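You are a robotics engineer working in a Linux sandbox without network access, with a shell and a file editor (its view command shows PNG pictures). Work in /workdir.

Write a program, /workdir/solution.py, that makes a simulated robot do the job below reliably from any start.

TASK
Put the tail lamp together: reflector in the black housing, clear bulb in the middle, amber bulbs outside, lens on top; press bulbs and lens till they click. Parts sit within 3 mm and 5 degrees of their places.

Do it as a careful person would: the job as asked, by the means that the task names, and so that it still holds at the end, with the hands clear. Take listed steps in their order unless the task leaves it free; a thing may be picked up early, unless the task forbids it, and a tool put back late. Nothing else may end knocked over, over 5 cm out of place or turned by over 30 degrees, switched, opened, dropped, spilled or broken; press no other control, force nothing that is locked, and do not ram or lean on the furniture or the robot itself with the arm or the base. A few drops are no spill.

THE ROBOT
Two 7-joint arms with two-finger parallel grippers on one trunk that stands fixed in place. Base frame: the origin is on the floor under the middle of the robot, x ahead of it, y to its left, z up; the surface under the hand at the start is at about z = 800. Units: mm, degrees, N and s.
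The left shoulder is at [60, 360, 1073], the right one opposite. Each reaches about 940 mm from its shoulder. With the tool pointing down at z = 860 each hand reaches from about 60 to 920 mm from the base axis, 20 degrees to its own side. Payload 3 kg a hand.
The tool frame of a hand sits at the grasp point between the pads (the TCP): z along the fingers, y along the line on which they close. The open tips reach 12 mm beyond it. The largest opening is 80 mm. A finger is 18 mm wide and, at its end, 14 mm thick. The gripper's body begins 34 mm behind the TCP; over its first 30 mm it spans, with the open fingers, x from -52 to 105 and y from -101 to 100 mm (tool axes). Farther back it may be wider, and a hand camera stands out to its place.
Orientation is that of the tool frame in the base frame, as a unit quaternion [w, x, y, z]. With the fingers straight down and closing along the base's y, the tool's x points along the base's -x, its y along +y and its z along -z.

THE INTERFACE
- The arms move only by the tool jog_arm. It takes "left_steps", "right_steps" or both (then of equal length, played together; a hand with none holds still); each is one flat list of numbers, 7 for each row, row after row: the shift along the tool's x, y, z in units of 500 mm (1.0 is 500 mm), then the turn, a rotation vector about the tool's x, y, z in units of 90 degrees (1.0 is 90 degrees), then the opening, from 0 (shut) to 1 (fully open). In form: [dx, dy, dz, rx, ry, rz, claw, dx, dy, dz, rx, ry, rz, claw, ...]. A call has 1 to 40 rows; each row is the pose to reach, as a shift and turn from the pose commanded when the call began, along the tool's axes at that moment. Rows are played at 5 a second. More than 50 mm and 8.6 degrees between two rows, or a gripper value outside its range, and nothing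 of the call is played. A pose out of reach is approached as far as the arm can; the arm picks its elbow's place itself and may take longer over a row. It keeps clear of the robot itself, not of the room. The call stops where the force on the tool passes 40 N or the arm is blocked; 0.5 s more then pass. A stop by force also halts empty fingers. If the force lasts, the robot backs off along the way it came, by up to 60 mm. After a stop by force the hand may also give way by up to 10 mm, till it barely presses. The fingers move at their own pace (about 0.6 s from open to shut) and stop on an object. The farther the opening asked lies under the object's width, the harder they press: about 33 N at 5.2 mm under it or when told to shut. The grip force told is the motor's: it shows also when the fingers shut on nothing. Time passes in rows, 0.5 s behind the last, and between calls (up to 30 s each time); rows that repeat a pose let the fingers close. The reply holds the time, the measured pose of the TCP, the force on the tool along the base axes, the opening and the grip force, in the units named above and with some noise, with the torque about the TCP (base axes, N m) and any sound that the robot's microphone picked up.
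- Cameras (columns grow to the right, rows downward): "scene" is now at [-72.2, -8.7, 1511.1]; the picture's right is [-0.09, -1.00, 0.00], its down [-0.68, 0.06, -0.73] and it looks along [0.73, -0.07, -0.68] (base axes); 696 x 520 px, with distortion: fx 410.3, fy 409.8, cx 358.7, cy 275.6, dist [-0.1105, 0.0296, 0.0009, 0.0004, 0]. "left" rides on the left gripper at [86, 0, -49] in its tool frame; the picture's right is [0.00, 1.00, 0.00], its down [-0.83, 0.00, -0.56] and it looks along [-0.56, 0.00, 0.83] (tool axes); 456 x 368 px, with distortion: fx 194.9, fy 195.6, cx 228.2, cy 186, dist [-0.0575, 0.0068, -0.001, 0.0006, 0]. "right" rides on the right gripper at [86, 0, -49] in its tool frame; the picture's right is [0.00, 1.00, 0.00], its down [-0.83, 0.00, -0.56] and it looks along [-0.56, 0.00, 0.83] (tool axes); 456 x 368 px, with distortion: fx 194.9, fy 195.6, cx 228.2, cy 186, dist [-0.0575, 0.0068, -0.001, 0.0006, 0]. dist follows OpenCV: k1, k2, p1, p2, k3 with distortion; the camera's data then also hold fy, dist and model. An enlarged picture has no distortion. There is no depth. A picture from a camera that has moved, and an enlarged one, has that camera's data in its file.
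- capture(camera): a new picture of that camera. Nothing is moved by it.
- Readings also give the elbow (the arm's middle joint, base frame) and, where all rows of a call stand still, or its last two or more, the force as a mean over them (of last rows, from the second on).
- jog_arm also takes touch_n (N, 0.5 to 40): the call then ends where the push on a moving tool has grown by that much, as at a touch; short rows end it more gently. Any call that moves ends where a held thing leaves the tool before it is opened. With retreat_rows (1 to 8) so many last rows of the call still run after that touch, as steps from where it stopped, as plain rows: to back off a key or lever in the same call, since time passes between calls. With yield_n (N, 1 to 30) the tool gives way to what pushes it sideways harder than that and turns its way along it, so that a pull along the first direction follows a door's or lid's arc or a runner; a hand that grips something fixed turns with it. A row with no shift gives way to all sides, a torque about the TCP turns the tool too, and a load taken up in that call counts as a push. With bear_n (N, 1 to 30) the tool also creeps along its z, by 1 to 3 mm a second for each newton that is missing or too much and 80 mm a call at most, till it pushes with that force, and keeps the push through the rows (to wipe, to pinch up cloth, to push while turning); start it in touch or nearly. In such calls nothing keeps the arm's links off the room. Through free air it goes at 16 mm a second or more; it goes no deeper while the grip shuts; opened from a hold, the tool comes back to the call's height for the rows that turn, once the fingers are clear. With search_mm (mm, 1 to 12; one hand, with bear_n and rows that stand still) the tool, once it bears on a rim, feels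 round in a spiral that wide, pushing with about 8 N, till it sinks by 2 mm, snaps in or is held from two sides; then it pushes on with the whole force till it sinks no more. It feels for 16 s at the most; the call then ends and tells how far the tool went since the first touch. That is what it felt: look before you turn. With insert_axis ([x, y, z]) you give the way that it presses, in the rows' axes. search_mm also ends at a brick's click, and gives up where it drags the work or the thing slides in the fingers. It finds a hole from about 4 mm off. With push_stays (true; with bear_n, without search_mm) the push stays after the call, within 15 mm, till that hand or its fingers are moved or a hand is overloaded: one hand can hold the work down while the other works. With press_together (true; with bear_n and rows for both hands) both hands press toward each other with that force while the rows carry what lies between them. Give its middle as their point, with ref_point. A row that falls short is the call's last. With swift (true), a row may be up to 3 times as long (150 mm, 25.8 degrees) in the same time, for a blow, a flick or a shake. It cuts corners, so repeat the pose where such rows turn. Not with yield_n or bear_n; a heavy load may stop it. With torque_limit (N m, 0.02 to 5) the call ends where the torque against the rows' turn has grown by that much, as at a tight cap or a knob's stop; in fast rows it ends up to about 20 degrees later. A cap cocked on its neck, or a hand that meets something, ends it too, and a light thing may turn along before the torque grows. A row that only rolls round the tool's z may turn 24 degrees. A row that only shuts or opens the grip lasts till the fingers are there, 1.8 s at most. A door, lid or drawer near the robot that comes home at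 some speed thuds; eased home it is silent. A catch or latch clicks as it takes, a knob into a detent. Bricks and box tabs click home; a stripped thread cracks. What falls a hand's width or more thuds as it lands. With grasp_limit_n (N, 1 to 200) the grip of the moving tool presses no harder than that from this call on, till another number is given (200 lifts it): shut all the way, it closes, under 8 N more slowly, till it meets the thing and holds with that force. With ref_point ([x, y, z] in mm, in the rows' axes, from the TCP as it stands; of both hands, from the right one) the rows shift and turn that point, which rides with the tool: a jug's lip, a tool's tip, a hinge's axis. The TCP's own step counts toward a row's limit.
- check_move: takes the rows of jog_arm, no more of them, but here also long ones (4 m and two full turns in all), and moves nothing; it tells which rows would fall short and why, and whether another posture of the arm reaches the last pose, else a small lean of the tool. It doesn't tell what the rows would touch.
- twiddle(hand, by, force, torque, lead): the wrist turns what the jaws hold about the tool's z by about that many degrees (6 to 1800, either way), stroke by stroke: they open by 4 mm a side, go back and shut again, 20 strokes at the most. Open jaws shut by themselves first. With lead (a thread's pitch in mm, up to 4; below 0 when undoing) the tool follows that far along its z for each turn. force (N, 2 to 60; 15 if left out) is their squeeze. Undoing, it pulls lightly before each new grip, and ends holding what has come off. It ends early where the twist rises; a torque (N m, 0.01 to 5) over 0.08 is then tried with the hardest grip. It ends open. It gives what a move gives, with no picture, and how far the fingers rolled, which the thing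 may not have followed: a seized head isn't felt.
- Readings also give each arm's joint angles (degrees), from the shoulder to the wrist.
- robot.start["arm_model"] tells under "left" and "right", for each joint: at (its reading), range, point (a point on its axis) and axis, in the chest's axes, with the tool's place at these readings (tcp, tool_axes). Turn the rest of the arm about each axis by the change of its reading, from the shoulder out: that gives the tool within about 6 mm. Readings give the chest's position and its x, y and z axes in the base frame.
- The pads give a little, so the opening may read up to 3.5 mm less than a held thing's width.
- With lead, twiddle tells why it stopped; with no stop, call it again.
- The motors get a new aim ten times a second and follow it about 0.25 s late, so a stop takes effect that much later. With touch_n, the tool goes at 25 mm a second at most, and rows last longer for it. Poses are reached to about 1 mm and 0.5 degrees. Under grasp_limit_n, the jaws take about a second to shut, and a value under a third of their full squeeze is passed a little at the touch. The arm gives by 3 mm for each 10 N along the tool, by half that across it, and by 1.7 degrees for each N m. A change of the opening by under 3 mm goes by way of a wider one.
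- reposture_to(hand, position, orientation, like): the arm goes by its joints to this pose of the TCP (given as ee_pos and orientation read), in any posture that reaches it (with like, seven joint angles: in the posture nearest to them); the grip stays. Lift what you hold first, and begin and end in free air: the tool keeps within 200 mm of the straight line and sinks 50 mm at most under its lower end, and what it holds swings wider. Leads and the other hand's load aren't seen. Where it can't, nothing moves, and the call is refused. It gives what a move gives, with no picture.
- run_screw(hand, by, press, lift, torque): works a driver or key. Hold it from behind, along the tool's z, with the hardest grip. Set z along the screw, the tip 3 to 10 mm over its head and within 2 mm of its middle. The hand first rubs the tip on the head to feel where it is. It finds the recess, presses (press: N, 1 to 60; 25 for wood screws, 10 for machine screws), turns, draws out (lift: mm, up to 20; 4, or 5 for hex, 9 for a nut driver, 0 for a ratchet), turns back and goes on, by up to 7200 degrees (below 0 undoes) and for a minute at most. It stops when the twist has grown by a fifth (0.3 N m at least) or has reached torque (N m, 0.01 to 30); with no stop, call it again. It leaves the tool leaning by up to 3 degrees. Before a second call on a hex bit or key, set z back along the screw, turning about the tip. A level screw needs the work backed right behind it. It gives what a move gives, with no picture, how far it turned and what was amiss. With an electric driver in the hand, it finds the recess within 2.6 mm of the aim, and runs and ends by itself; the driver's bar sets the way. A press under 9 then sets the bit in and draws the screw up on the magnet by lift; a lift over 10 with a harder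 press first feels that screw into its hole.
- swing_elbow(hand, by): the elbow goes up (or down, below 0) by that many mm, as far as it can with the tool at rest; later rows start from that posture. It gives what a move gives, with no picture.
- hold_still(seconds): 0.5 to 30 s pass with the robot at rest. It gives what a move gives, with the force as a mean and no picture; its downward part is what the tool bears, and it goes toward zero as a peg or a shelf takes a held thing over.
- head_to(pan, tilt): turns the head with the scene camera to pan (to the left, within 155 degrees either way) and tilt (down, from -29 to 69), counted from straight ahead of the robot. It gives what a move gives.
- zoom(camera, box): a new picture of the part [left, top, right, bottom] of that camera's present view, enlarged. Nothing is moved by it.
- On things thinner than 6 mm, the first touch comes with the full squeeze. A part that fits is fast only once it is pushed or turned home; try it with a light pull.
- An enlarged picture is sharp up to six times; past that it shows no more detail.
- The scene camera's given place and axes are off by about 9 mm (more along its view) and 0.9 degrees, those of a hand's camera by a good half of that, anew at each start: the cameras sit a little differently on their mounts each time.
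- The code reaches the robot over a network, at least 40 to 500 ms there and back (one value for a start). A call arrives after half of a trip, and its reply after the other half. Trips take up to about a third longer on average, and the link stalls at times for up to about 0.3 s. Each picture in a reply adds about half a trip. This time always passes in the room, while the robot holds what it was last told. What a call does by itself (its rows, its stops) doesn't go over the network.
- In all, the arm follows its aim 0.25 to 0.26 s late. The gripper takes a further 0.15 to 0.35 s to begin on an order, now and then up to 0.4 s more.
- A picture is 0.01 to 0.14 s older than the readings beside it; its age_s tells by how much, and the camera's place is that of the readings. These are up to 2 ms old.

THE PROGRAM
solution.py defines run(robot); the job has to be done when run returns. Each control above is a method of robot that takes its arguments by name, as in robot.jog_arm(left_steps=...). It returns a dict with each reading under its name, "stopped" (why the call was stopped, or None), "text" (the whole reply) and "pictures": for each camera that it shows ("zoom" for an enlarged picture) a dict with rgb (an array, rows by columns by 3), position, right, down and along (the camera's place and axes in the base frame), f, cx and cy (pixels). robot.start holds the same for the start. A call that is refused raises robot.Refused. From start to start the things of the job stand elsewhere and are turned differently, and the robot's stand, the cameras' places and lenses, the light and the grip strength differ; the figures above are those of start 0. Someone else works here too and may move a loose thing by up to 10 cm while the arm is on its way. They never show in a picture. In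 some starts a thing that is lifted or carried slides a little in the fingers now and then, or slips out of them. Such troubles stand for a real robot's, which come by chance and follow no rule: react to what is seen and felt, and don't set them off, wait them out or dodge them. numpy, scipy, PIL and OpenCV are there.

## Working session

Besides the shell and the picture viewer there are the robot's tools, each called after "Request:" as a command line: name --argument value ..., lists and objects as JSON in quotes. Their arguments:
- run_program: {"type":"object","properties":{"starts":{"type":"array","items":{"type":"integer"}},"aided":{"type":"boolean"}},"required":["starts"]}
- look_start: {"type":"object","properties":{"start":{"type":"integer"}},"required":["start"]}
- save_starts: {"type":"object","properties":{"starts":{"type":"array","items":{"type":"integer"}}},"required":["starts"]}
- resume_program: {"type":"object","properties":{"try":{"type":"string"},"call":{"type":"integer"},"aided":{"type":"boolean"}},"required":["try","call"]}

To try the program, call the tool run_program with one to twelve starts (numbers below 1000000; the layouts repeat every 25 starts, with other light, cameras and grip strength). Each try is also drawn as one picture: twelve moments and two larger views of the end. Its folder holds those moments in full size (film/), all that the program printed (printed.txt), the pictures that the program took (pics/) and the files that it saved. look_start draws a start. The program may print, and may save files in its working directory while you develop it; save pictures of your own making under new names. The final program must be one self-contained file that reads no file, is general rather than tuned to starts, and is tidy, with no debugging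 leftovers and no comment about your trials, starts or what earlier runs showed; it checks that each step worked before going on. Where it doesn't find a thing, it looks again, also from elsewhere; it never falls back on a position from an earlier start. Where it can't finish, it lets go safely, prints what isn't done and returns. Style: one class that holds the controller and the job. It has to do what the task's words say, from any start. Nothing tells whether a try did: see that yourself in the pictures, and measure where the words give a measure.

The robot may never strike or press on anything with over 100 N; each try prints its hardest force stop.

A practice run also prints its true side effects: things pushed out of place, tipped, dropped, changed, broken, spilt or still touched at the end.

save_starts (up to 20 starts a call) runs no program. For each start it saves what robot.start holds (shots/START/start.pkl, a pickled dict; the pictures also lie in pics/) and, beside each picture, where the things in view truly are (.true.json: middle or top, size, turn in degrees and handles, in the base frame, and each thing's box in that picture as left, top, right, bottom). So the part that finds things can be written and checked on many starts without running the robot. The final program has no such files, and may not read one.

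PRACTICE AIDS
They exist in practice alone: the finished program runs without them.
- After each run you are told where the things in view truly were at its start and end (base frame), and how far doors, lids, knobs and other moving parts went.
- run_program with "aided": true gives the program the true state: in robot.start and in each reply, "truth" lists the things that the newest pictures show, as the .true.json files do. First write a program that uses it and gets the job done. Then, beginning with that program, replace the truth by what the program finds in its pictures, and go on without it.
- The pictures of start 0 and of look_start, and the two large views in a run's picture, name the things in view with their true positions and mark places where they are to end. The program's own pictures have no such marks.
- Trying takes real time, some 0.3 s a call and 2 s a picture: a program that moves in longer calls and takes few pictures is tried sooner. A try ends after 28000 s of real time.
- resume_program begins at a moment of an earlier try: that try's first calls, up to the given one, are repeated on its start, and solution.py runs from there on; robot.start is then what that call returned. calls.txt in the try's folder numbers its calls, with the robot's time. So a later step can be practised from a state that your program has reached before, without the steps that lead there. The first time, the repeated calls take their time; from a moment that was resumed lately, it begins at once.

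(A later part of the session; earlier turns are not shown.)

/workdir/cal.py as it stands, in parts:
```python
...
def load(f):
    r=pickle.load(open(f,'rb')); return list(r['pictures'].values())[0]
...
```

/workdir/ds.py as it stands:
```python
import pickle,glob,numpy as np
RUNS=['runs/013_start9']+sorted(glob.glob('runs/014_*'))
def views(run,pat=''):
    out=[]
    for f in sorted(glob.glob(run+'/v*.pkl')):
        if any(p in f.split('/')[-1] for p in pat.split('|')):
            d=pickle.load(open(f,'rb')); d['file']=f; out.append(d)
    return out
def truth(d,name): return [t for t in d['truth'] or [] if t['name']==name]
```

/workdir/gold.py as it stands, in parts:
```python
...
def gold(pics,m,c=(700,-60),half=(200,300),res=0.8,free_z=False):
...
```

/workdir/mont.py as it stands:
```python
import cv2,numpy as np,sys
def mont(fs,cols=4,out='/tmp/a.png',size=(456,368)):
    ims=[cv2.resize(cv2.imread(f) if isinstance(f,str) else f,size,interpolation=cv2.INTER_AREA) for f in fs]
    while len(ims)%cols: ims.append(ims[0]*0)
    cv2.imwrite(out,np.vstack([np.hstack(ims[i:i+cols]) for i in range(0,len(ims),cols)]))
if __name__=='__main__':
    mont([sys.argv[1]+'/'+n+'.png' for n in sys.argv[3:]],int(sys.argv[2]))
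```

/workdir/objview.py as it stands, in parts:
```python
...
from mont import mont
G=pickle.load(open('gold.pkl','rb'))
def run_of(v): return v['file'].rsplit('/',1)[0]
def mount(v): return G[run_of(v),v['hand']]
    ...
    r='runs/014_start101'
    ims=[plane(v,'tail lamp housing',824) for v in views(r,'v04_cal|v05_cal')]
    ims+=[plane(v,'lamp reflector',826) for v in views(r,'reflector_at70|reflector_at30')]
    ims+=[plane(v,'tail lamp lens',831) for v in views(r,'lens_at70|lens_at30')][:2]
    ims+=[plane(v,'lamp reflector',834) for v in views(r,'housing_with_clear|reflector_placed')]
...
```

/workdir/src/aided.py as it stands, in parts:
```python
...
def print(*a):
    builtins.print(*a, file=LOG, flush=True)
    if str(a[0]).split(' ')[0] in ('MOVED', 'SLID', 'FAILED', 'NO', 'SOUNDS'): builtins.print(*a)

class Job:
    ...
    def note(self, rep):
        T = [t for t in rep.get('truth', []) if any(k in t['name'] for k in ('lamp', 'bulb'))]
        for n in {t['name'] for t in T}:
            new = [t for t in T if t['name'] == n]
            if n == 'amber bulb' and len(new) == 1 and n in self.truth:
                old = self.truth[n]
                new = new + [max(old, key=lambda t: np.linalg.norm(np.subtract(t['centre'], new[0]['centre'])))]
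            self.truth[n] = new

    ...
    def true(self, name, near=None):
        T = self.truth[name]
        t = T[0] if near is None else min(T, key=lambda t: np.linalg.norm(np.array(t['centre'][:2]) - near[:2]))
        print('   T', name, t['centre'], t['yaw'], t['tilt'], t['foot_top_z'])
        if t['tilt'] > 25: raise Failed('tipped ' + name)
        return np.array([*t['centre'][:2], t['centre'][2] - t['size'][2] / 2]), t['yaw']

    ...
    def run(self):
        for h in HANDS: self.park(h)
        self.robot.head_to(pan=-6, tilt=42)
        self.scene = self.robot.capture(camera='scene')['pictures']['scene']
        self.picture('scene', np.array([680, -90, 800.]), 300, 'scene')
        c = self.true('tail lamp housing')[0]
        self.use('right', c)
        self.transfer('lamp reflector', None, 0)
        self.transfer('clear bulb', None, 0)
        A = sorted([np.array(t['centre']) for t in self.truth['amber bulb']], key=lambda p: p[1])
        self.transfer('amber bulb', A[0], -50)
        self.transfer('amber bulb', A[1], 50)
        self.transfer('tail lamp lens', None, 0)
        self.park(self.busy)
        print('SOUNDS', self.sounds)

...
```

View /tmp/a.png

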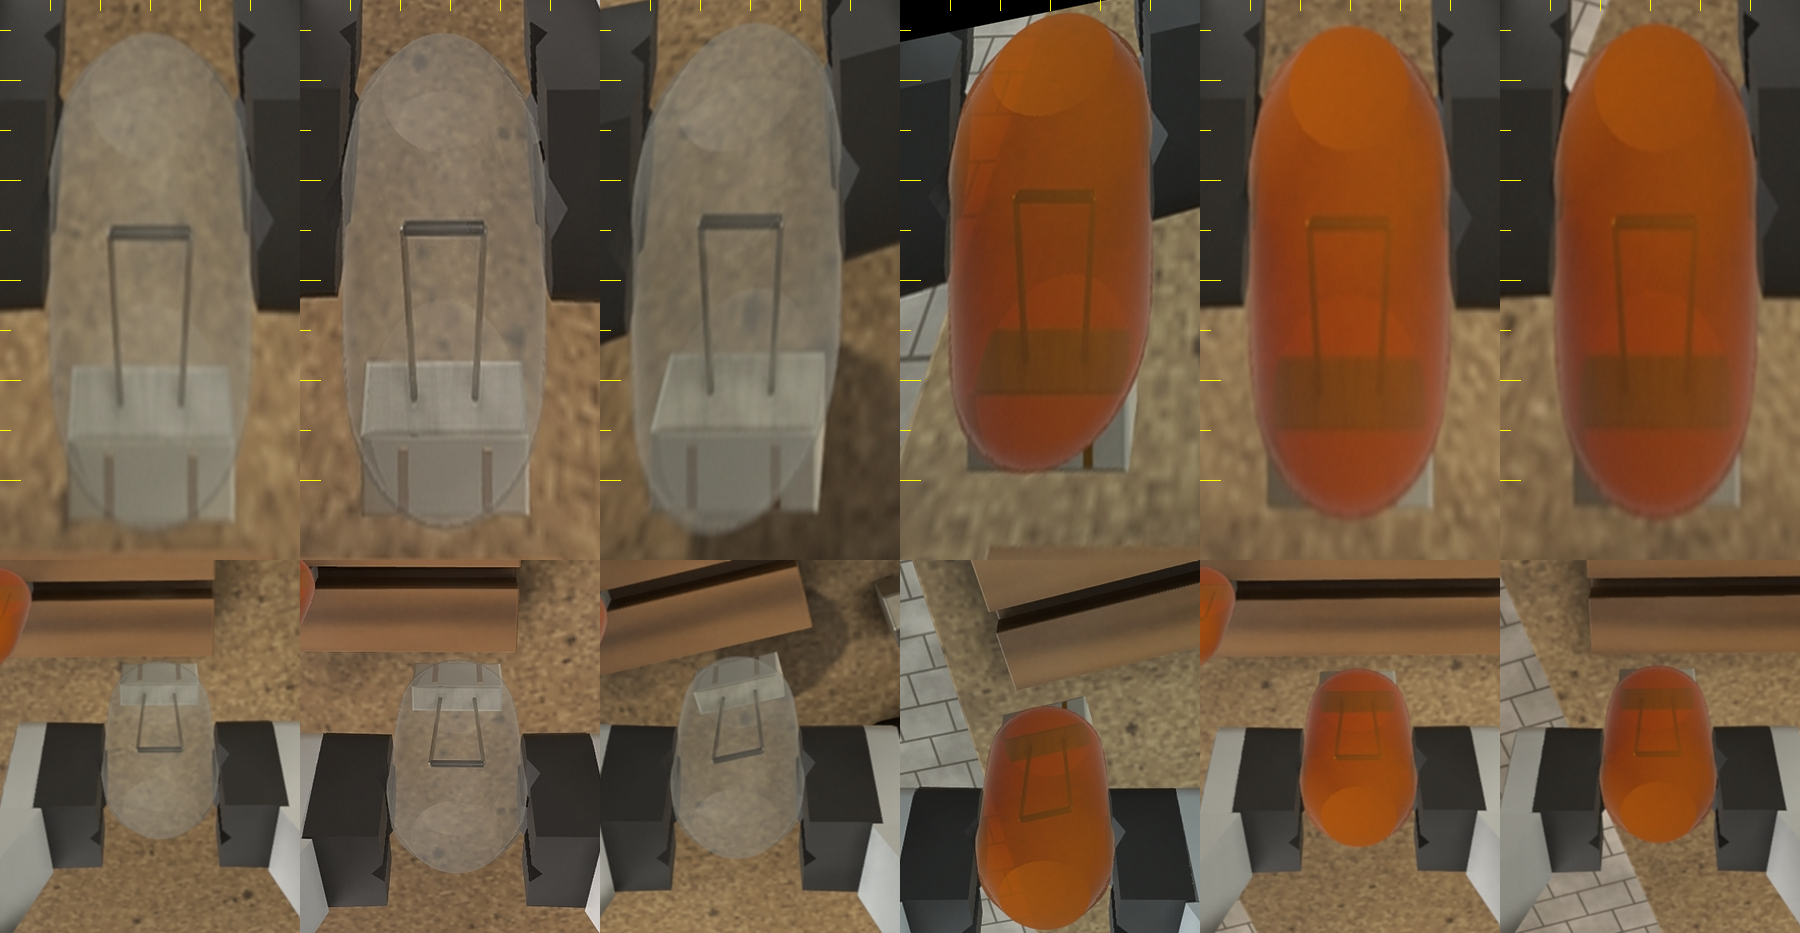

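```bash
cd /workdir && cat > src/vision.py <<'EOF'
import itertools
import cv2
import numpy as np
from scipy.optimize import least_squares
from scipy.spatial.transform import Rotation

UP = np.array([0.0, 0.0, 1.0])
BRIGHT = np.array([1, 1, 1]) / 3
GREY = np.array([-1.0, 0, 1])
RED = np.array([0.6, -0.6, 0])
GREEN = np.array([0, 1.0, 0])
D = dict(disc=11.8, sx=8.4, sy=2.9, sz=17, ix=76.3, iy=25.3, ox=80, oy=29, hz=24,
         rx=75.5, ry=24.5, cx=23.5, cy=22.5, rz=26, px=27.5, py=29, lz=31, lx=80, ly=29,
         wx=8.1, wy=2.4, wz=9, fz=25.5, fx=4, f0=3.2, b0=9, bl=8, bu=8, br=10, b1=41)

def spin(deg): return Rotation.from_euler("z", deg, degrees=True).as_matrix()
def wrap(a, period=180): return (a + period / 2) % period - period / 2
def heading(R): return np.degrees(np.arctan2(R[1, 0], R[0, 0]))

def edges(points, normals, colour, width):
    rows = np.empty((len(points), 10))
    rows[:, :3], rows[:, 3:6], rows[:, 6:9], rows[:, 9] = points, normals, colour, width
    return rows

def line(a, b, normal, colour, width, count):
    return edges(np.linspace(a, b, count), normal, colour, width)

def frame(x, hx, hy, z, colour, width, corner, counts):
    return np.vstack([line((x + corner - hx, s * hy, z), (x + hx - corner, s * hy, z), (0, s, 0), colour, width, counts[0]) for s in (1, -1)]
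                     + [line((x + s * hx, corner - hy, z), (x + s * hx, hy - corner, z), (s, 0, 0), colour, width, counts[1]) for s in (1, -1)])

def circle(count):
    a = np.arange(count) * 2 * np.pi / count
    return np.c_[np.cos(a), np.sin(a), 0 * a]

def wire(a, b, normal, colour, half, count):
    n = np.array(normal, float)
    return np.vstack([line(a + s * half * n, b + s * half * n, s * n, colour, 1, count) for s in (1, -1)])

def glass():
    a = np.linspace(0, np.pi / 2, 10)
    profile = np.r_[np.c_[D['br'] * np.sin(a), D['b0'] + D['bl'] - D['bl'] * np.cos(a)], np.c_[D['br'] * np.sin(a), D['b1'] - D['bu'] + D['bu'] * np.cos(a)]]
    return np.vstack([r * circle(48) + z * UP for r, z in profile])

CACHE = {}
def static(kind):
    if kind in CACHE: return CACHE[kind]
    if kind == "housing":
        m = np.vstack([frame(0, D['ox'], D['oy'], D['hz'], GREY - 0.3 * BRIGHT, 9, 7, (14, 6)), frame(0, D['ix'], D['iy'], D['hz'], -BRIGHT, 2.5, 4, (14, 6))]
                      + [edges(D['disc'] * circle(16) + (x, 0, D['sz']), circle(16), BRIGHT, 9) for x in (-50, 0, 50)]
                      + [frame(x, D['sx'], D['sy'], D['sz'], -BRIGHT, 2.5, 1.5, (4, 2)) for x in (-50, 0, 50)])
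    elif kind == "slot":
        m = frame(0, D['sx'], D['sy'], D['sz'], -BRIGHT, 2.5, 1.2, (8, 4))
    elif kind == "reflector":
        m = np.vstack([frame(0, D['rx'], D['ry'], D['rz'], GREY + 0.3 * BRIGHT, 9, 4, (20, 10))]
                      + [frame(x, D['cx'], D['cy'], D['rz'], -BRIGHT, 2.5, 6, (5, 6)) for x in (-50, 0, 50)])
    elif kind == "lens":
        m = np.vstack([frame(0, D['px'], D['py'], D['lz'], RED, 9, 3, (10, 14))]
                      + [line((s * 32, t * D['ly'], D['lz']), (s * 72, t * D['ly'], D['lz']), (0, t, 0), GREY, 9, 7) for s in (1, -1) for t in (1, -1)]
                      + [line((s * D['lx'], -21, D['lz']), (s * D['lx'], 21, D['lz']), (s, 0, 0), GREY, 9, 7) for s in (1, -1)])
    elif kind == "glass":
        m = glass()
    else:
        tint = 2 * BRIGHT + GREY if kind == "clear" else np.array([-4, 2, 0])
        dark = -2 * BRIGHT if kind == "clear" else np.array([-3, 0, 0])
        m = np.vstack([frame(0, D['wx'], D['wy'], D['wz'], tint, 1, 0.8, (10, 3)), wire((-3.5, 0, D['fz']), (3.5, 0, D['fz']), (0, 1, 0), dark, 0.5, 6)]
                      + [wire((s * D['f0'], 0, D['wz'] + 4), (s * D['fx'], 0, D['fz'] - 2), (1, 0, 0), dark, 0.35, 5) for s in (1, -1)])
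    CACHE[kind] = m
    return m

def outline(kind, eye):
    m = static(kind)
    if kind == "lens":
        m = m.copy()
        m[(m[:, 3:6] * (eye - m[:, :3])).sum(1) > 0, 2] = 0
        m[abs(abs(m[:, 0]) - D['px']) < 1e-6, 2] = D['lz']
    elif kind in ("clear", "amber"):
        cloud = static("glass")
        sight = 25 * UP - eye; sight /= np.linalg.norm(sight)
        across = np.cross(sight, [0.6, 0.8, 0.01]); across /= np.linalg.norm(across)
        normals = circle(40)[:, :2] @ [across, np.cross(sight, across)]
        rays = (cloud - eye) / ((cloud - eye) @ sight)[:, None]
        rim = cloud[np.argmax(rays @ normals.T, 0)]
        m = np.vstack([m, edges(rim, normals, GREY + BRIGHT if kind == "clear" else np.array([0.6, -0.3, -0.3]), 9)])
    return m

def project(view, points):
    q = (points - view["eye"]) @ view["axes"]
    return view["f"] * q[..., :2] / np.maximum(q[..., 2:], 1) + view["centre"]

def agreement(view, kind, p, R, shifts, gap):
    m = outline(kind, (view["eye"] - p) @ R)
    m = m[m[:, 9] >= gap]
    pixel = np.linalg.norm(view["eye"] - p) / view["f"]
    gap = max(gap, 0.8 * pixel)
    blur = round(max(0.6, 0.5 * gap / pixel) * 3) / 3
    if blur not in view["blurred"]:
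        view["blurred"][blur] = np.log(cv2.GaussianBlur(view["rgb"].astype(np.float32), (0, 0), blur) + 15)
    moved = (shifts @ view["axes"]).astype(np.float32)[:, None]
    sides = []
    for s in (-gap, gap):
        q = (((m[:, :3] + s * m[:, 3:6]) @ R.T + p - view["eye"]) @ view["axes"]).astype(np.float32) + moved
        uv = q[..., :2] * (np.float32(view["f"]) / np.maximum(q[..., 2:], 1)) + view["centre"].astype(np.float32)
        sides.append(cv2.remap(view["blurred"][blur], uv, None, cv2.INTER_LINEAR, borderValue=(np.nan,) * 3))
    step = np.nan_to_num(np.einsum("nmc,mc->nm", sides[0] - sides[1], m[:, 6:9].astype(np.float32)))
    return (step / (abs(step) + 0.15)).mean(1)

LEVER = dict(housing=60, reflector=60, lens=60, slot=8, clear=8, amber=8)

def match(views, kind, p, R, reach, turn=(0, 0, 0), gap=2.0, tries=1, axes=np.eye(3), fine=0.5):
    limit = np.r_[reach, turn].astype(float)
    unit = np.r_[1, 1, 1, [57.3 / LEVER[kind]] * 3]
    def place(x):
        return p + axes @ x[:3], axes @ Rotation.from_euler("ZYX", x[:2:-1], degrees=True).as_matrix() @ axes.T @ R
    def rate(ticks, g):
        shifts = np.array(list(itertools.product(*ticks[:3]))); turns = list(itertools.product(*ticks[3:]))
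        mid = shifts.mean(0)
        s = np.array([np.mean([agreement(v, kind, *place(np.r_[mid, t]), (shifts - mid) @ axes.T, g) for v in views], 0) for t in turns])
        return np.c_[shifts, np.array(turns)[s.argmax(0)]], s.max(0)
    counts = np.ceil(limit / unit / gap).astype(int)
    xs, scores = rate([np.linspace(-l, l, 2 * n + 1) for l, n in zip(limit, counts)], gap)
    found = []
    for _ in range(tries):
        if scores.max() < 0: break
        x = xs[scores.argmax()]
        scores[np.linalg.norm(xs[:, :3] - x[:3], axis=1) < 15] = -1
        step = gap * 0.7
        while step > 0.08:
            near, s = rate([np.clip(c + step * u * np.array([0, -1, 1]), -l, l) if l else [0] for c, u, l in zip(x, unit, limit)], max(fine, min(gap, step * 1.2)))
            x = near[s.argmax()]; step *= 0.7
        found.append((float(s.max()), *place(x)))
    return sorted(found, key=lambda f: -f[0]) or [(0.0, p, R)]

def make_view(pic, mount):
    u, _, vt = np.linalg.svd(np.column_stack([pic["right"], pic["down"], pic["along"]])); A = u @ vt
    return dict(rgb=pic["rgb"], f=pic["f"], centre=np.array([pic["cx"], pic["cy"]]), blurred={}, eye=pic["position"] + A @ mount[:3],
                axes=A @ Rotation.from_rotvec(mount[3:], degrees=True).as_matrix())
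EOF
cat > vt.py <<'EOF'
import sys; sys.path.insert(0,'src')
from vision import *
import vision, time, os
from ds import *
from mont import mont
G=pickle.load(open('gold2.pkl' if os.path.exists('gold2.pkl') else 'gold.pkl','rb'))
NAME=dict(housing='tail lamp housing',reflector='lamp reflector',lens='tail lamp lens',clear='clear bulb',amber='amber bulb')
def run_of(v): return v['file'].rsplit('/',1)[0]
def V(v): return make_view(v['view'],G.get((run_of(v),v['hand']),np.zeros(6)))
def T(v,kind,near=None):
    L=truth(v,NAME[kind])
    if not L: return None
    near=v['tool'][0] if near is None and v['tool'] else near
    t=L[0] if near is None else min(L,key=lambda t:np.linalg.norm(np.array(t['centre'])-near))
    return np.array([*t['centre'][:2],t['foot_top_z'][0]]),spin(t['yaw'])
def draw(view,kind,p,R,txt='',im=None):
    im=view['rgb'][...,::-1].copy() if im is None else im; m=outline(kind,(view['eye']-p)@R)
    for u in project(view,m[:,:3]@R.T+p): cv2.circle(im,tuple(int(a*8) for a in np.clip(u,-1e4,1e4)),6,(0,255,0),-1,cv2.LINE_AA,3)
    cv2.putText(im,txt,(3,14),0,.45,(0,255,255),1); return im
def err(f,t): return np.r_[f[1]-t[0],wrap(heading(f[2])-heading(t[1]))]
def stats(name,E,S):
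    E=np.array(E); print(f'{name:28s} n={len(E)} mean',E.mean(0).round(2),'sd',E.std(0).round(2),'max',abs(E).max(0).round(1),'score',np.percentile(S,[0,10,50,100]).round(2))
EOF
cat > t1.py <<'EOF'
from vt import *
rng=np.random.default_rng(0)
for kind,pat,z in [('housing','v02_cal|v03_cal|v04_cal|v05_cal',800),('reflector','reflector_at70',800),('reflector','reflector_at30',800),('reflector','reflector_at0',800),('lens','lens_at70',800),('lens','lens_at30',800),('lens','lens_at0',800),('clear','clear_at70',810),('clear','clear_at30',810),('clear','clear_at0',810),('amber','amber_at70',810),('amber','amber_at30',810),('amber','amber_at0',810),('reflector','housing_with_clear|housing_with_amber',808),('reflector','pressed|reflector_placed',808)]:
    E=[];S=[];t0=time.time()
    for r in RUNS:
        for v in views(r,pat):
            t=T(v,kind)
            if t is None: continue
            p=np.r_[t[0][:2]+rng.uniform(-8,8,2),z]
            f=match([V(v)],kind,p,spin(rng.uniform(-8,8))@t[1],(12,12,0),(0,0,15),gap=3,tries=2)[0]
            e=err(f,t); E.append(e); S.append(f[0])
            if abs(e[:2]).max()>2: print('   ',v['file'],e.round(1),round(f[0],2))
    stats(pat[:26],E,S); print('      t',round((time.time()-t0)/len(E),2))
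EOF
python t1.py
```

```text
v02_cal|v03_cal|v04_cal|v0   n=52 mean [ 0.3  -0.17  0.   -0.09] sd [0.75 0.78 0.   0.29] max [1.6 1.6 0.  0.6] score [0.53 0.59 0.69 0.75]
      t 0.06
reflector_at70               n=15 mean [-0.04 -0.02  0.   -0.03] sd [0.77 0.59 0.   0.25] max [1.2 1.2 0.  0.5] score [0.59 0.61 0.64 0.73]
      t 0.05
reflector_at30               n=14 mean [-0.08 -0.01  0.   -0.09] sd [0.69 0.56 0.   0.26] max [1.2 1.1 0.  0.5] score [0.54 0.56 0.62 0.71]
      t 0.05
reflector_at0                n=13 mean [-0.06  0.02  0.   -0.08] sd [0.73 0.53 0.   0.29] max [1.2 0.9 0.  0.5] score [0.46 0.52 0.61 0.7 ]
      t 0.06
lens_at70                    n=13 mean [ 0.4  -0.19  0.    0.04] sd [0.61 0.77 0.   0.27] max [1.4 1.5 0.  0.4] score [0.51 0.52 0.53 0.55]
      t 0.05
lens_at30                    n=12 mean [ 0.41 -0.27  0.    0.  ] sd [0.56 0.81 0.   0.3 ] max [1.1 1.4 0.  0.6] score [0.3  0.41 0.5  0.53]
      t 0.06
lens_at0                     n=11 mean [ 0.22 -0.16  0.    0.09] sd [0.6  0.82 0.   0.33] max [1.  1.7 0.  0.6] score [0.22 0.37 0.4  0.46]
      t 0.06
clear_at70                   n=11 mean [0.53 0.26 0.   0.2 ] sd [0.52 0.75 0.   1.01] max [1.2 1.3 0.  2.3] score [0.61 0.62 0.67 0.72]
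      t 0.06
clear_at30                   n=11 mean [0.43 0.17 0.   0.1 ] sd [0.59 0.72 0.   0.63] max [1.1 1.4 0.  1.8] score [0.58 0.61 0.64 0.7 ]
      t 0.06
clear_at0                    n=11 mean [ 0.29  0.13  0.   -1.14] sd [0.58 0.71 0.   1.91] max [1.  1.3 0.  4.6] score [0.6  0.61 0.63 0.7 ]
      t 0.09
    runs/014_start104/v39_amber_at70.pkl [ 2.  -0.6  0.   0.3] 0.3
amber_at70                   n=22 mean [ 0.15 -0.14  0.    0.39] sd [1.05 0.74 0.   3.13] max [2.  1.3 0.  7. ] score [0.23 0.25 0.32 0.42]
      t 0.06
    runs/014_start104/v40_amber_at30.pkl [ 2.  -0.7  0.   0.6] 0.39
amber_at30                   n=22 mean [-0.02 -0.18  0.   -1.21] sd [1.06 0.75 0.   2.77] max [ 2.   1.5  0.  10.3] score [0.24 0.29 0.38 0.45]
      t 0.07
    runs/014_start100/v41_amber_at0.pkl [-2.  -0.1  0.  -2. ] 0.48
    runs/014_start104/v41_amber_at0.pkl [ 2.1 -0.6  0.  -2.6] 0.49
    runs/014_start107/v41_amber_at0.pkl [-2.4 -1.2  0.   0.7] 0.51
amber_at0                    n=22 mean [-0.11 -0.2   0.    0.01] sd [1.07 0.75 0.   1.38] max [2.4 1.5 0.  3.2] score [0.35 0.41 0.48 0.53]
      t 0.1
    runs/014_start100/v44_housing_with_amber.pkl [-2.1  0.5  0.   0.2] 0.53
    runs/014_start104/v44_housing_with_amber.pkl [ 2.1 -0.7  0.   0.4] 0.52
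housing_with_clear|housing   n=33 mean [0.3  0.06 0.   0.06] sd [0.96 0.74 0.   0.27] max [2.1 1.5 0.  0.6] score [0.49 0.51 0.54 0.74]
      t 0.06
    runs/014_start100/v34_amber_pressed.pkl [-0.2 -7.5  0.   0.2] 0.32
    runs/014_start104/v48_amber_pressed.pkl [ 2.2 -1.   0.   0.3] 0.53
pressed|reflector_placed     n=44 mean [ 0.33 -0.2   0.    0.08] sd [0.88 1.34 0.   0.3 ] max [2.2 7.5 0.  0.6] score [0.32 0.52 0.58 0.73]
      t 0.05
```

```bash
cd /workdir && python - <<'EOF'
from gold import *
G=pickle.load(open('gold.pkl','rb')); G2={};Z={}
for (r,h),m in G.items():
    P=[v['view'] for v in views(r,'_cal|at70|housing_with|pressed|reflector_at30|lens_at30|reflector_lift|reflector_placed|lens_placed') if v['hand']==h]
    g=gold(P,m,free_z=True); G2[r,h]=g[0]; Z[r,h]=g[1]
pickle.dump(G2,open('gold2.pkl','wb')); pickle.dump(Z,open('goldz.pkl','wb'))
EOF
cat >> vt.py <<'EOF'
Z=pickle.load(open('goldz.pkl','rb'))
def tz(v): return Z.get((run_of(v),v['hand']),800.)
EOF
cat > t2.py <<'EOF'
from vt import *
def data(kind,pat,dz):
    L=[]
    for r in RUNS:
        for v in views(r,pat):
            t=T(v,kind)
            if t is None: continue
            w=V(v); f=match([w],kind,np.r_[t[0][:2],tz(v)+dz],t[1],(3,3,0),(0,0,3),gap=1.5)[0]
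            if f[0]>.3: L.append([w,f[1],f[2]])
    return L
def tune(kind,L,keys,rounds=3):
    for it in range(rounds):
        for k in keys:
            v0=D[k]; ds=np.arange(-.9,.91,.15); S=[]
            for d in ds:
                D[k]=v0+d; vision.CACHE.clear()
                S.append(np.mean([agreement(w,kind,p,R,np.zeros((1,3)),.5)[0] for w,p,R in L]))
            i=int(np.argmax(S)); d=ds[i]
            if 0<i<len(S)-1: d+=.15*.5*(S[i-1]-S[i+1])/(S[i-1]-2*S[i]+S[i+1])
            D[k]=round(v0+d,2); vision.CACHE.clear()
        for l in L:
            f=match([l[0]],kind,l[1],l[2],(1,1,0),(0,0,2),gap=.7)[0]; l[1:]=f[1:]
        print(kind,{k:float(D[k]) for k in keys},round(max(S),3))
tune('housing',data('housing','v02_cal|v03_cal|v04_cal|v05_cal',0),'disc sx sy sz ix iy ox oy hz'.split())
tune('reflector',data('reflector','reflector_at',0)+data('reflector','housing_with_clear|reflector_placed',8),'rx ry cx cy'.split())
tune('lens',data('lens','lens_at',0),'px py lx ly'.split())
tune('clear',data('clear','clear_at|clear_grip',10),'wx wy wz fz fx f0 b0 bl bu br b1'.split(),4)
tune('amber',data('amber','amber_at30|amber_at0|amber_grip',10),'wx wy wz fz fx f0 b0 bl bu br b1'.split(),4)
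EOF
time python t2.py
```

```text
housing {'disc': 12.18, 'sx': 8.0, 'sy': 2.53, 'sz': 17.07, 'ix': 75.72, 'iy': 24.91, 'ox': 79.94, 'oy': 29.0, 'hz': 23.68} 0.688
housing {'disc': 12.18, 'sx': 7.98, 'sy': 2.54, 'sz': 17.1, 'ix': 75.79, 'iy': 24.92, 'ox': 79.97, 'oy': 29.14, 'hz': 23.61} 0.688
housing {'disc': 12.18, 'sx': 7.98, 'sy': 2.54, 'sz': 17.11, 'ix': 75.82, 'iy': 24.92, 'ox': 80.0, 'oy': 29.19, 'hz': 23.58} 0.689
reflector {'rx': 75.57, 'ry': 24.55, 'cx': 23.23, 'cy': 22.36} 0.645
reflector {'rx': 75.58, 'ry': 24.56, 'cx': 23.22, 'cy': 22.35} 0.646
reflector {'rx': 75.58, 'ry': 24.56, 'cx': 23.22, 'cy': 22.35} 0.646
lens {'px': 27.45, 'py': 28.39, 'lx': 79.87, 'ly': 28.93} 0.494
lens {'px': 27.42, 'py': 28.35, 'lx': 79.8, 'ly': 28.93} 0.496
lens {'px': 27.4, 'py': 28.35, 'lx': 79.78, 'ly': 28.93} 0.497
clear {'wx': 8.08, 'wy': 2.49, 'wz': 9.06, 'fz': 25.73, 'fx': 3.92, 'f0': 3.26, 'b0': 8.1, 'bl': 7.1, 'bu': 8.47, 'br': 10.12, 'b1': 40.87} 0.685
clear {'wx': 8.09, 'wy': 2.49, 'wz': 9.15, 'fz': 25.79, 'fx': 3.9, 'f0': 3.27, 'b0': 7.5, 'bl': 7.12, 'bu': 8.52, 'br': 10.07, 'b1': 41.02} 0.692
clear {'wx': 8.08, 'wy': 2.48, 'wz': 9.18, 'fz': 25.81, 'fx': 3.89, 'f0': 3.27, 'b0': 7.35, 'bl': 7.1, 'bu': 8.65, 'br': 10.04, 'b1': 41.13} 0.692
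clear {'wx': 8.08, 'wy': 2.48, 'wz': 9.2, 'fz': 25.83, 'fx': 3.89, 'f0': 3.27, 'b0': 7.3, 'bl': 7.1, 'bu': 8.73, 'br': 10.01, 'b1': 41.23} 0.693
amber {'wx': 7.18, 'wy': 2.55, 'wz': 9.03, 'fz': 25.86, 'fx': 3.84, 'f0': 3.27, 'b0': 8.2, 'bl': 8.0, 'bu': 9.63, 'br': 9.3, 'b1': 41.65} 0.555
amber {'wx': 7.19, 'wy': 2.54, 'wz': 9.12, 'fz': 25.93, 'fx': 3.84, 'f0': 3.27, 'b0': 7.3, 'bl': 8.25, 'bu': 10.27, 'br': 9.19, 'b1': 41.97} 0.571
amber {'wx': 7.19, 'wy': 2.54, 'wz': 9.17, 'fz': 25.98, 'fx': 3.84, 'f0': 3.27, 'b0': 6.93, 'bl': 8.43, 'bu': 10.65, 'br': 9.12, 'b1': 42.18} 0.574
amber {'wx': 7.19, 'wy': 2.54, 'wz': 9.22, 'fz': 26.02, 'fx': 3.83, 'f0': 3.27, 'b0': 6.7, 'bl': 8.59, 'bu': 11.15, 'br': 9.08, 'b1': 42.43} 0.577
real	0m41.127s
user	0m40.124s
sys	0m1.155s
```

```bash
cd /workdir && python - <<'EOF'
s=open('src/vision.py').read()
a=s.index('D = dict('); b=s.index('def spin')
s=s[:a]+'''D = dict(disc=12.15, sx=8.0, sy=2.55, sz=17.1, ix=75.8, iy=24.9, ox=80, oy=29.1, hz=23.7,
         rx=75.55, ry=24.55, cx=23.2, cy=22.35, rz=26, px=27.4, py=28.4, lz=31, lx=79.8, ly=28.9,
         wx=8.05, wy=2.5, wz=9.1, fz=25.8, fx=3.9, f0=3.27, b0=7.4, bl=7.2, bu=8.6, br=10, b1=41.1)

'''+s[b:]
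s=s.replace('''        m = np.vstack([m, edges(rim, normals,''','''        rim = rim - (0.6 if kind == "amber" else 0) * normals
        m = np.vstack([m, edges(rim, normals,''')
s+='''
def calibrate(pics, kind, p, R, lift=0):
    mount = np.zeros(6); p0 = p.copy()
    x = np.r_[mount, p, heading(R)]
    for reach, gap in ((14, 3), (2, 1), (1, 0.6)):
        seen = []
        for pic in pics:
            view = make_view(pic, x[:6])
            sight = x[6:9] - view["eye"]; sight /= np.linalg.norm(sight)
            across = np.cross(sight, view["axes"][:, 0]); across /= np.linalg.norm(across)
            s, q, Q = match([view], kind, x[6:9], spin(x[9]), (reach, reach, 0), (0, 0, reach), gap=gap, tries=2)[0]
            s, q, Q = match([view], kind, q, Q, (3, 3, 12), (0, 0, 1), gap=1.5, along=sight)[0]
            if s > 0.4:
                m = outline(kind, (view["eye"] - q) @ Q)[:, :3]
                seen.append((pic, m, project(view, m @ Q.T + q), np.linalg.norm(view["eye"] - q) / view["f"]))
        def misfit(x):
            rows = [(project(make_view(pic, x[:6]), m @ spin(x[9]).T + x[6:9]) - uv).ravel() * pixel / np.sqrt(len(m)) / 0.1 for pic, m, uv, pixel in seen]
            return np.concatenate(rows + [x[:6] / [4, 4, 8, 0.4, 0.4, 0.4], [(x[8] - p0[2]) / 1.0]])
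        fit = least_squares(misfit, x); x = fit.x
    return x, len(seen), np.sqrt(2 * fit.cost / len(seen))
'''
s=s.replace('axes=np.eye(3), fine=0.5):','axes=np.eye(3), fine=0.5, along=UP):\n    slide = axes @ np.column_stack([(1, 0, 0), (0, 1, 0), along])')
s=s.replace('return p + axes @ x[:3],','return p + slide @ x[:3],').replace('(shifts - mid) @ axes.T','(shifts - mid) @ slide.T')
open('src/vision.py','w').write(s)
EOF
cat > t3.py <<'EOF'
from vt import *
for r in RUNS:
    L=views(r,'v02_cal|v03_cal|v04_cal|v05_cal'); t=T(L[0],'housing')
    t0=time.time(); x,n,c=calibrate([v['view'] for v in L],'housing',t[0],t[1])
    print(r[5:],n,c.round(2),(x[:6]-G[r,'right']).round(2),(x[6:9]-t[0]).round(2),round(Z[r,'right'],2),round(time.time()-t0,1))
EOF
python t3.py
```

```text
013_start9 4 2.98 [ 1.34  1.53 -0.01  0.32 -0.32  0.07] [0.05 0.09 0.77] 800.55 0.8
014_start100 4 2.83 [ 0.09 -0.15  0.17 -0.06 -0.06 -0.13] [ 0.42 -0.82  0.05] 800.29 0.6
014_start101 4 1.6 [ 0.56  0.29 -0.09  0.07 -0.12  0.09] [ 0.34 -0.14  0.28] 800.72 0.6
014_start102 4 2.05 [ 0.5   1.18  0.23  0.34 -0.1   0.21] [-1.28 -0.34 -0.08] 800.31 0.6
014_start103 4 1.73 [-0.79 -0.03 -0.31 -0.05  0.21  0.05] [-0.67 -0.97  0.27] 800.4 0.6
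014_start104 4 2.39 [ 0.03  0.68 -0.28  0.15  0.03 -0.18] [-0.32  0.92 -0.23] 799.67 0.6
014_start105 4 1.59 [-0.34  0.62  0.1   0.16  0.11 -0.23] [ 0.57 -0.79  0.32] 800.41 0.6
014_start106 4 0.78 [ 0.41  0.36  0.77  0.11 -0.05 -0.18] [ 0.75  1.45 -0.17] 800.32 0.6
014_start107 4 1.24 [ 0.31  0.92  0.27  0.25 -0.06  0.21] [ 1.29 -0.27 -0.05] 800.52 0.6
014_start108 4 0.89 [ 0.41 -0.72 -0.05 -0.23 -0.11  0.19] [-0.28  0.69  0.08] 799.87 0.6
014_start110 4 1.49 [ 0.34  0.04  0.52 -0.02 -0.09  0.13] [ 0.76 -0.14  0.94] 800.83 0.6
014_start111 4 2.68 [-1.03  0.89  0.62  0.24  0.26 -0.08] [ 0.83 -0.68 -0.64] 799.84 0.6
014_start112 4 2.37 [-1.03  0.89  0.57  0.26  0.27 -0.16] [-0.2  -0.84 -0.54] 800.12 0.8
```

```bash
cd /workdir && cat > t4.py <<'EOF'
from vt import *
import json
L=[(r[5:],views(r,'scene')[0]) for r in RUNS]
for kind,gap in (('housing',6),('reflector',6),('lens',6),('amber',5)):
    for name,v in L:
        w=V(v); t0=time.time()
        F=match([w],kind,np.array([680,-60,810. if kind=='amber' else 800]),np.eye(3),(270,430,0),(0,0,0 if kind=='amber' else 90),gap=gap,tries=8,fine=1.0)
        out=[]
        for f in F:
            t=T(v,kind,f[1]); e=err(f,t)
            out.append((round(f[0],2),'OK' if np.linalg.norm(e[:2])<42 else 'x',e[[0,1,3]].round().astype(int).tolist()))
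        print(kind,name,[o for o in out if o[1]=='OK'][:3],'false',[o[0] for o in out if o[1]=='x'][:2],round(time.time()-t0,1))
EOF
python t4.py
```

```text
housing 013_start9 [(0.64, 'OK', [-18, 2, 2])] false [0.36, 0.23] 5.0
housing 014_start100 [(0.46, 'OK', [3, -14, 4]), (0.37, 'OK', [6, 36, 0])] false [0.34, 0.17] 4.9
housing 014_start101 [(0.61, 'OK', [-16, 1, 0])] false [0.2, 0.19] 4.6
housing 014_start102 [(0.58, 'OK', [-22, 17, 1]), (0.35, 'OK', [-20, -32, 1])] false [0.17, 0.16] 5.1
housing 014_start103 [(0.62, 'OK', [-29, 6, 1])] false [0.36, 0.26] 4.8
housing 014_start104 [(0.61, 'OK', [30, -6, -1])] false [0.36, 0.35] 5.0
housing 014_start105 [(0.64, 'OK', [1, -3, 0])] false [0.21, 0.19] 4.8
housing 014_start106 [(0.59, 'OK', [-12, 0, -1])] false [0.4, 0.37] 4.4
housing 014_start107 [(0.63, 'OK', [-2, -15, 0])] false [0.37, 0.21] 4.9
housing 014_start108 [(0.59, 'OK', [-13, 6, 0]), (0.37, 'OK', [26, -25, 1])] false [0.16, 0.15] 4.8
housing 014_start110 [(0.63, 'OK', [-9, -27, 0]), (0.38, 'OK', [-9, 23, -1])] false [0.37, 0.15] 4.7
housing 014_start111 [(0.62, 'OK', [-14, 5, -1]), (0.25, 'OK', [-21, 5, -8])] false [0.37, 0.2] 4.7
housing 014_start112 [(0.56, 'OK', [-10, 9, 1]), (0.56, 'OK', [-10, 9, 1])] false [0.31, 0.22] 4.5
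reflector 013_start9 [(0.71, 'OK', [-17, 1, 1]), (0.35, 'OK', [-2, 26, 1])] false [0.46, 0.13] 3.6
reflector 014_start100 [(0.57, 'OK', [2, -15, 0]), (0.37, 'OK', [20, -7, 1])] false [0.2, 0.16] 3.3
reflector 014_start101 [(0.6, 'OK', [-14, -2, 0])] false [0.25, 0.16] 3.0
reflector 014_start102 [(0.52, 'OK', [-18, 13, 0])] false [0.39, 0.16] 3.1
reflector 014_start103 [(0.63, 'OK', [-31, 3, 1])] false [0.27, 0.17] 3.3
reflector 014_start104 [(0.52, 'OK', [29, -3, -1])] false [0.12, 0.11] 3.4
reflector 014_start105 [(0.68, 'OK', [-1, -2, 0])] false [0.26, 0.23] 3.4
reflector 014_start106 [(0.56, 'OK', [-7, -3, 0]), (0.19, 'OK', [-8, 33, -3])] false [0.11, 0.1] 3.3
reflector 014_start107 [(0.64, 'OK', [-1, -16, -1])] false [0.27, 0.16] 3.3
reflector 014_start108 [(0.73, 'OK', [-11, 4, 0]), (0.33, 'OK', [4, -19, 1])] false [0.17, 0.15] 3.1
reflector 014_start110 [(0.63, 'OK', [-10, -23, -1]), (0.24, 'OK', [-28, -20, 0])] false [0.18, 0.15] 3.0
reflector 014_start111 [(0.6, 'OK', [-12, 8, -1])] false [0.14, 0.12] 3.7
reflector 014_start112 [(0.45, 'OK', [-9, 3, 0]), (0.26, 'OK', [-6, 37, 0])] false [0.16, 0.14] 3.2
lens 013_start9 [(0.5, 'OK', [-14, 2, 1]), (0.44, 'OK', [-13, 2, -2]), (0.25, 'OK', [-21, -1, -7])] false [0.14, 0.12] 4.7
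lens 014_start100 [(0.52, 'OK', [7, -13, 1]), (0.39, 'OK', [4, -12, 3]), (0.27, 'OK', [12, -14, 7])] false [0.21, 0.16] 4.9
lens 014_start101 [(0.48, 'OK', [-14, 1, 0]), (0.31, 'OK', [-10, 2, 4]), (0.2, 'OK', [-24, 0, -12])] false [0.19, 0.13] 5.1
lens 014_start102 [(0.39, 'OK', [-19, 20, 0]), (0.3, 'OK', [-19, 19, -6]), (0.16, 'OK', [-18, 31, 13])] false [0.16, 0.14] 5.2
lens 014_start103 [(0.5, 'OK', [-26, 6, 1]), (0.37, 'OK', [-27, 6, 6]), (0.22, 'OK', [-17, 5, -9])] false [0.27, 0.13] 5.1
lens 014_start104 [(0.42, 'OK', [26, -9, -1]), (0.29, 'OK', [29, -8, 4]), (0.28, 'OK', [21, -11, -6])] false [0.16, 0.11] 5.2
lens 014_start105 [(0.52, 'OK', [1, -5, 1]), (0.43, 'OK', [-1, -4, -2]), (0.22, 'OK', [-30, 5, -9])] false [0.17, 0.16] 5.1
lens 014_start106 [(0.46, 'OK', [-10, 3, 0]), (0.35, 'OK', [-14, 3, -4]), (0.32, 'OK', [-6, 3, 4])] false [0.16, 0.14] 5.0
lens 014_start107 [(0.52, 'OK', [-2, -14, -1]), (0.46, 'OK', [-4, -13, 0]), (0.26, 'OK', [-30, -6, -4])] false [0.18, 0.14] 4.9
lens 014_start108 [(0.43, 'OK', [-9, 6, 1]), (0.43, 'OK', [-9, 6, 1]), (0.34, 'OK', [-10, 6, 5])] false [0.13, 0.12] 4.7
lens 014_start110 [(0.48, 'OK', [-9, -27, 0]), (0.23, 'OK', [-18, -28, -10]), (0.22, 'OK', [-30, -29, -8])] false [0.17, 0.12] 4.7
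lens 014_start111 [(0.52, 'OK', [-15, 6, 0]), (0.37, 'OK', [-12, 6, 3]), (0.33, 'OK', [-20, 5, -5])] false [0.24, 0.14] 5.0
lens 014_start112 [(0.47, 'OK', [-4, 11, 1]), (0.38, 'OK', [-7, 11, 3]), (0.27, 'OK', [1, 8, -6])] false [0.19, 0.14] 4.9
amber 013_start9 [(0.18, 'OK', [-21, 0, -64]), (0.17, 'OK', [-19, 0, -64]), (0.17, 'OK', [-23, 0, -64])] false [0.2, 0.14] 0.2
amber 014_start100 [(0.14, 'OK', [-3, -19, 88]), (0.13, 'OK', [-2, -19, 88]), (0.1, 'OK', [2, -15, 88])] false [0.14, 0.14] 0.2
amber 014_start101 [(0.14, 'OK', [-16, -2, -72]), (0.14, 'OK', [-16, -3, -72])] false [0.15, 0.15] 0.2
amber 014_start102 [(0.14, 'OK', [-25, 10, -86]), (0.14, 'OK', [-24, 11, -86])] false [0.18, 0.14] 0.2
amber 014_start103 [(0.15, 'OK', [-34, 4, 76]), (0.13, 'OK', [-37, 5, 76]), (0.13, 'OK', [-34, 5, 76])] false [0.25, 0.22] 0.2
amber 014_start104 [(0.17, 'OK', [36, -3, 68]), (0.17, 'OK', [37, -3, 68]), (0.15, 'OK', [36, -4, 68])] false [0.15, 0.13] 0.2
amber 014_start105 [(0.15, 'OK', [0, -2, -86]), (0.14, 'OK', [1, -3, -86])] false [0.19, 0.15] 0.2
amber 014_start106 [(0.16, 'OK', [-8, -6, -75]), (0.16, 'OK', [-9, -6, -75]), (0.16, 'OK', [-9, -6, -75])] false [0.17, 0.12] 0.2
amber 014_start107 [(0.14, 'OK', [0, -19, 61]), (0.14, 'OK', [0, -16, 61])] false [0.22, 0.17] 0.2
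amber 014_start108 [(0.16, 'OK', [-14, 4, 39]), (0.16, 'OK', [-14, 3, 39]), (0.15, 'OK', [-12, 5, 39])] false [0.13, 0.12] 0.2
amber 014_start110 [(0.18, 'OK', [-12, 20, 84]), (0.16, 'OK', [-7, -24, 84])] false [0.18, 0.13] 0.2
amber 014_start111 [(0.18, 'OK', [-8, 7, 68]), (0.17, 'OK', [-11, 7, 68]), (0.17, 'OK', [-10, 7, 68])] false [0.14, 0.14] 0.2
amber 014_start112 [(0.16, 'OK', [-11, 2, -85]), (0.16, 'OK', [-11, 1, -85])] false [0.18, 0.17] 0.2
```

```bash
cd /workdir && cat > t5.py <<'EOF'
from vt import *
def amberness(rgb):
    r,g,b=np.moveaxis(np.log(rgb+15),-1,0)
    return np.clip(np.minimum(np.minimum((r-g-0.25)*3,(g-b-0.25)*2.5),(r-b-0.95)*2),0,1)
ims=[]
for r in RUNS[:12]:
    v=views(r,'scene')[0]; rgb=cv2.GaussianBlur(v['view']['rgb'].astype(np.float32),(0,0),.7)
    a=amberness(rgb); im=np.maximum(rgb[...,::-1]*.4,255*a[...,None]).astype(np.uint8); ims.append(im)
    L=np.log(rgb+15); sel=cv2.erode((a>.3).astype(np.uint8),np.ones((3,3)))>0
    print(r,sel.sum(),np.percentile((L[...,0]-L[...,1])[sel],[10,50,90]).round(2),np.percentile((L[...,1]-L[...,2])[sel],[10,50,90]).round(2),np.median(rgb[sel],0))
mont(ims,4,size=(464,347))
EOF
python t5.py
```

```text
runs/013_start9 367 [0.58 0.64 0.71] [0.82 0.98 1.09] [177.82089   87.23718   21.901463]
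runs/014_start100 316 [0.55 0.61 0.68] [0.85 1.   1.1 ] [178.94498   91.54297   22.752731]
runs/014_start101 346 [0.56 0.62 0.68] [0.86 1.01 1.1 ] [176.93452   88.96785   21.521782]
runs/014_start102 351 [0.6  0.65 0.69] [0.82 0.97 1.05] [153.35178   73.075554  17.593184]
runs/014_start103 378 [0.6  0.66 0.71] [0.84 0.99 1.08] [171.54932   81.83644   20.011425]
runs/014_start104 385 [0.59 0.65 0.72] [0.8  1.   1.13] [163.90477   78.219986  17.844955]
runs/014_start105 392 [0.59 0.65 0.71] [0.88 1.06 1.16] [184.23138   89.90979   20.523666]
runs/014_start106 386 [0.62 0.69 0.76] [0.81 1.   1.11] [200.11977   93.324455  23.145191]
runs/014_start107 366 [0.59 0.64 0.7 ] [0.84 1.02 1.11] [155.37999   74.975136  16.645786]
runs/014_start108 372 [0.58 0.64 0.67] [0.9  1.06 1.18] [164.70778   81.13266   18.158413]
runs/014_start110 499 [0.6  0.66 0.73] [0.83 1.   1.11] [163.44449  77.16613  18.14261]
runs/014_start111 470 [0.61 0.67 0.73] [0.82 0.96 1.06] [145.12383   67.004234  15.593666]
```

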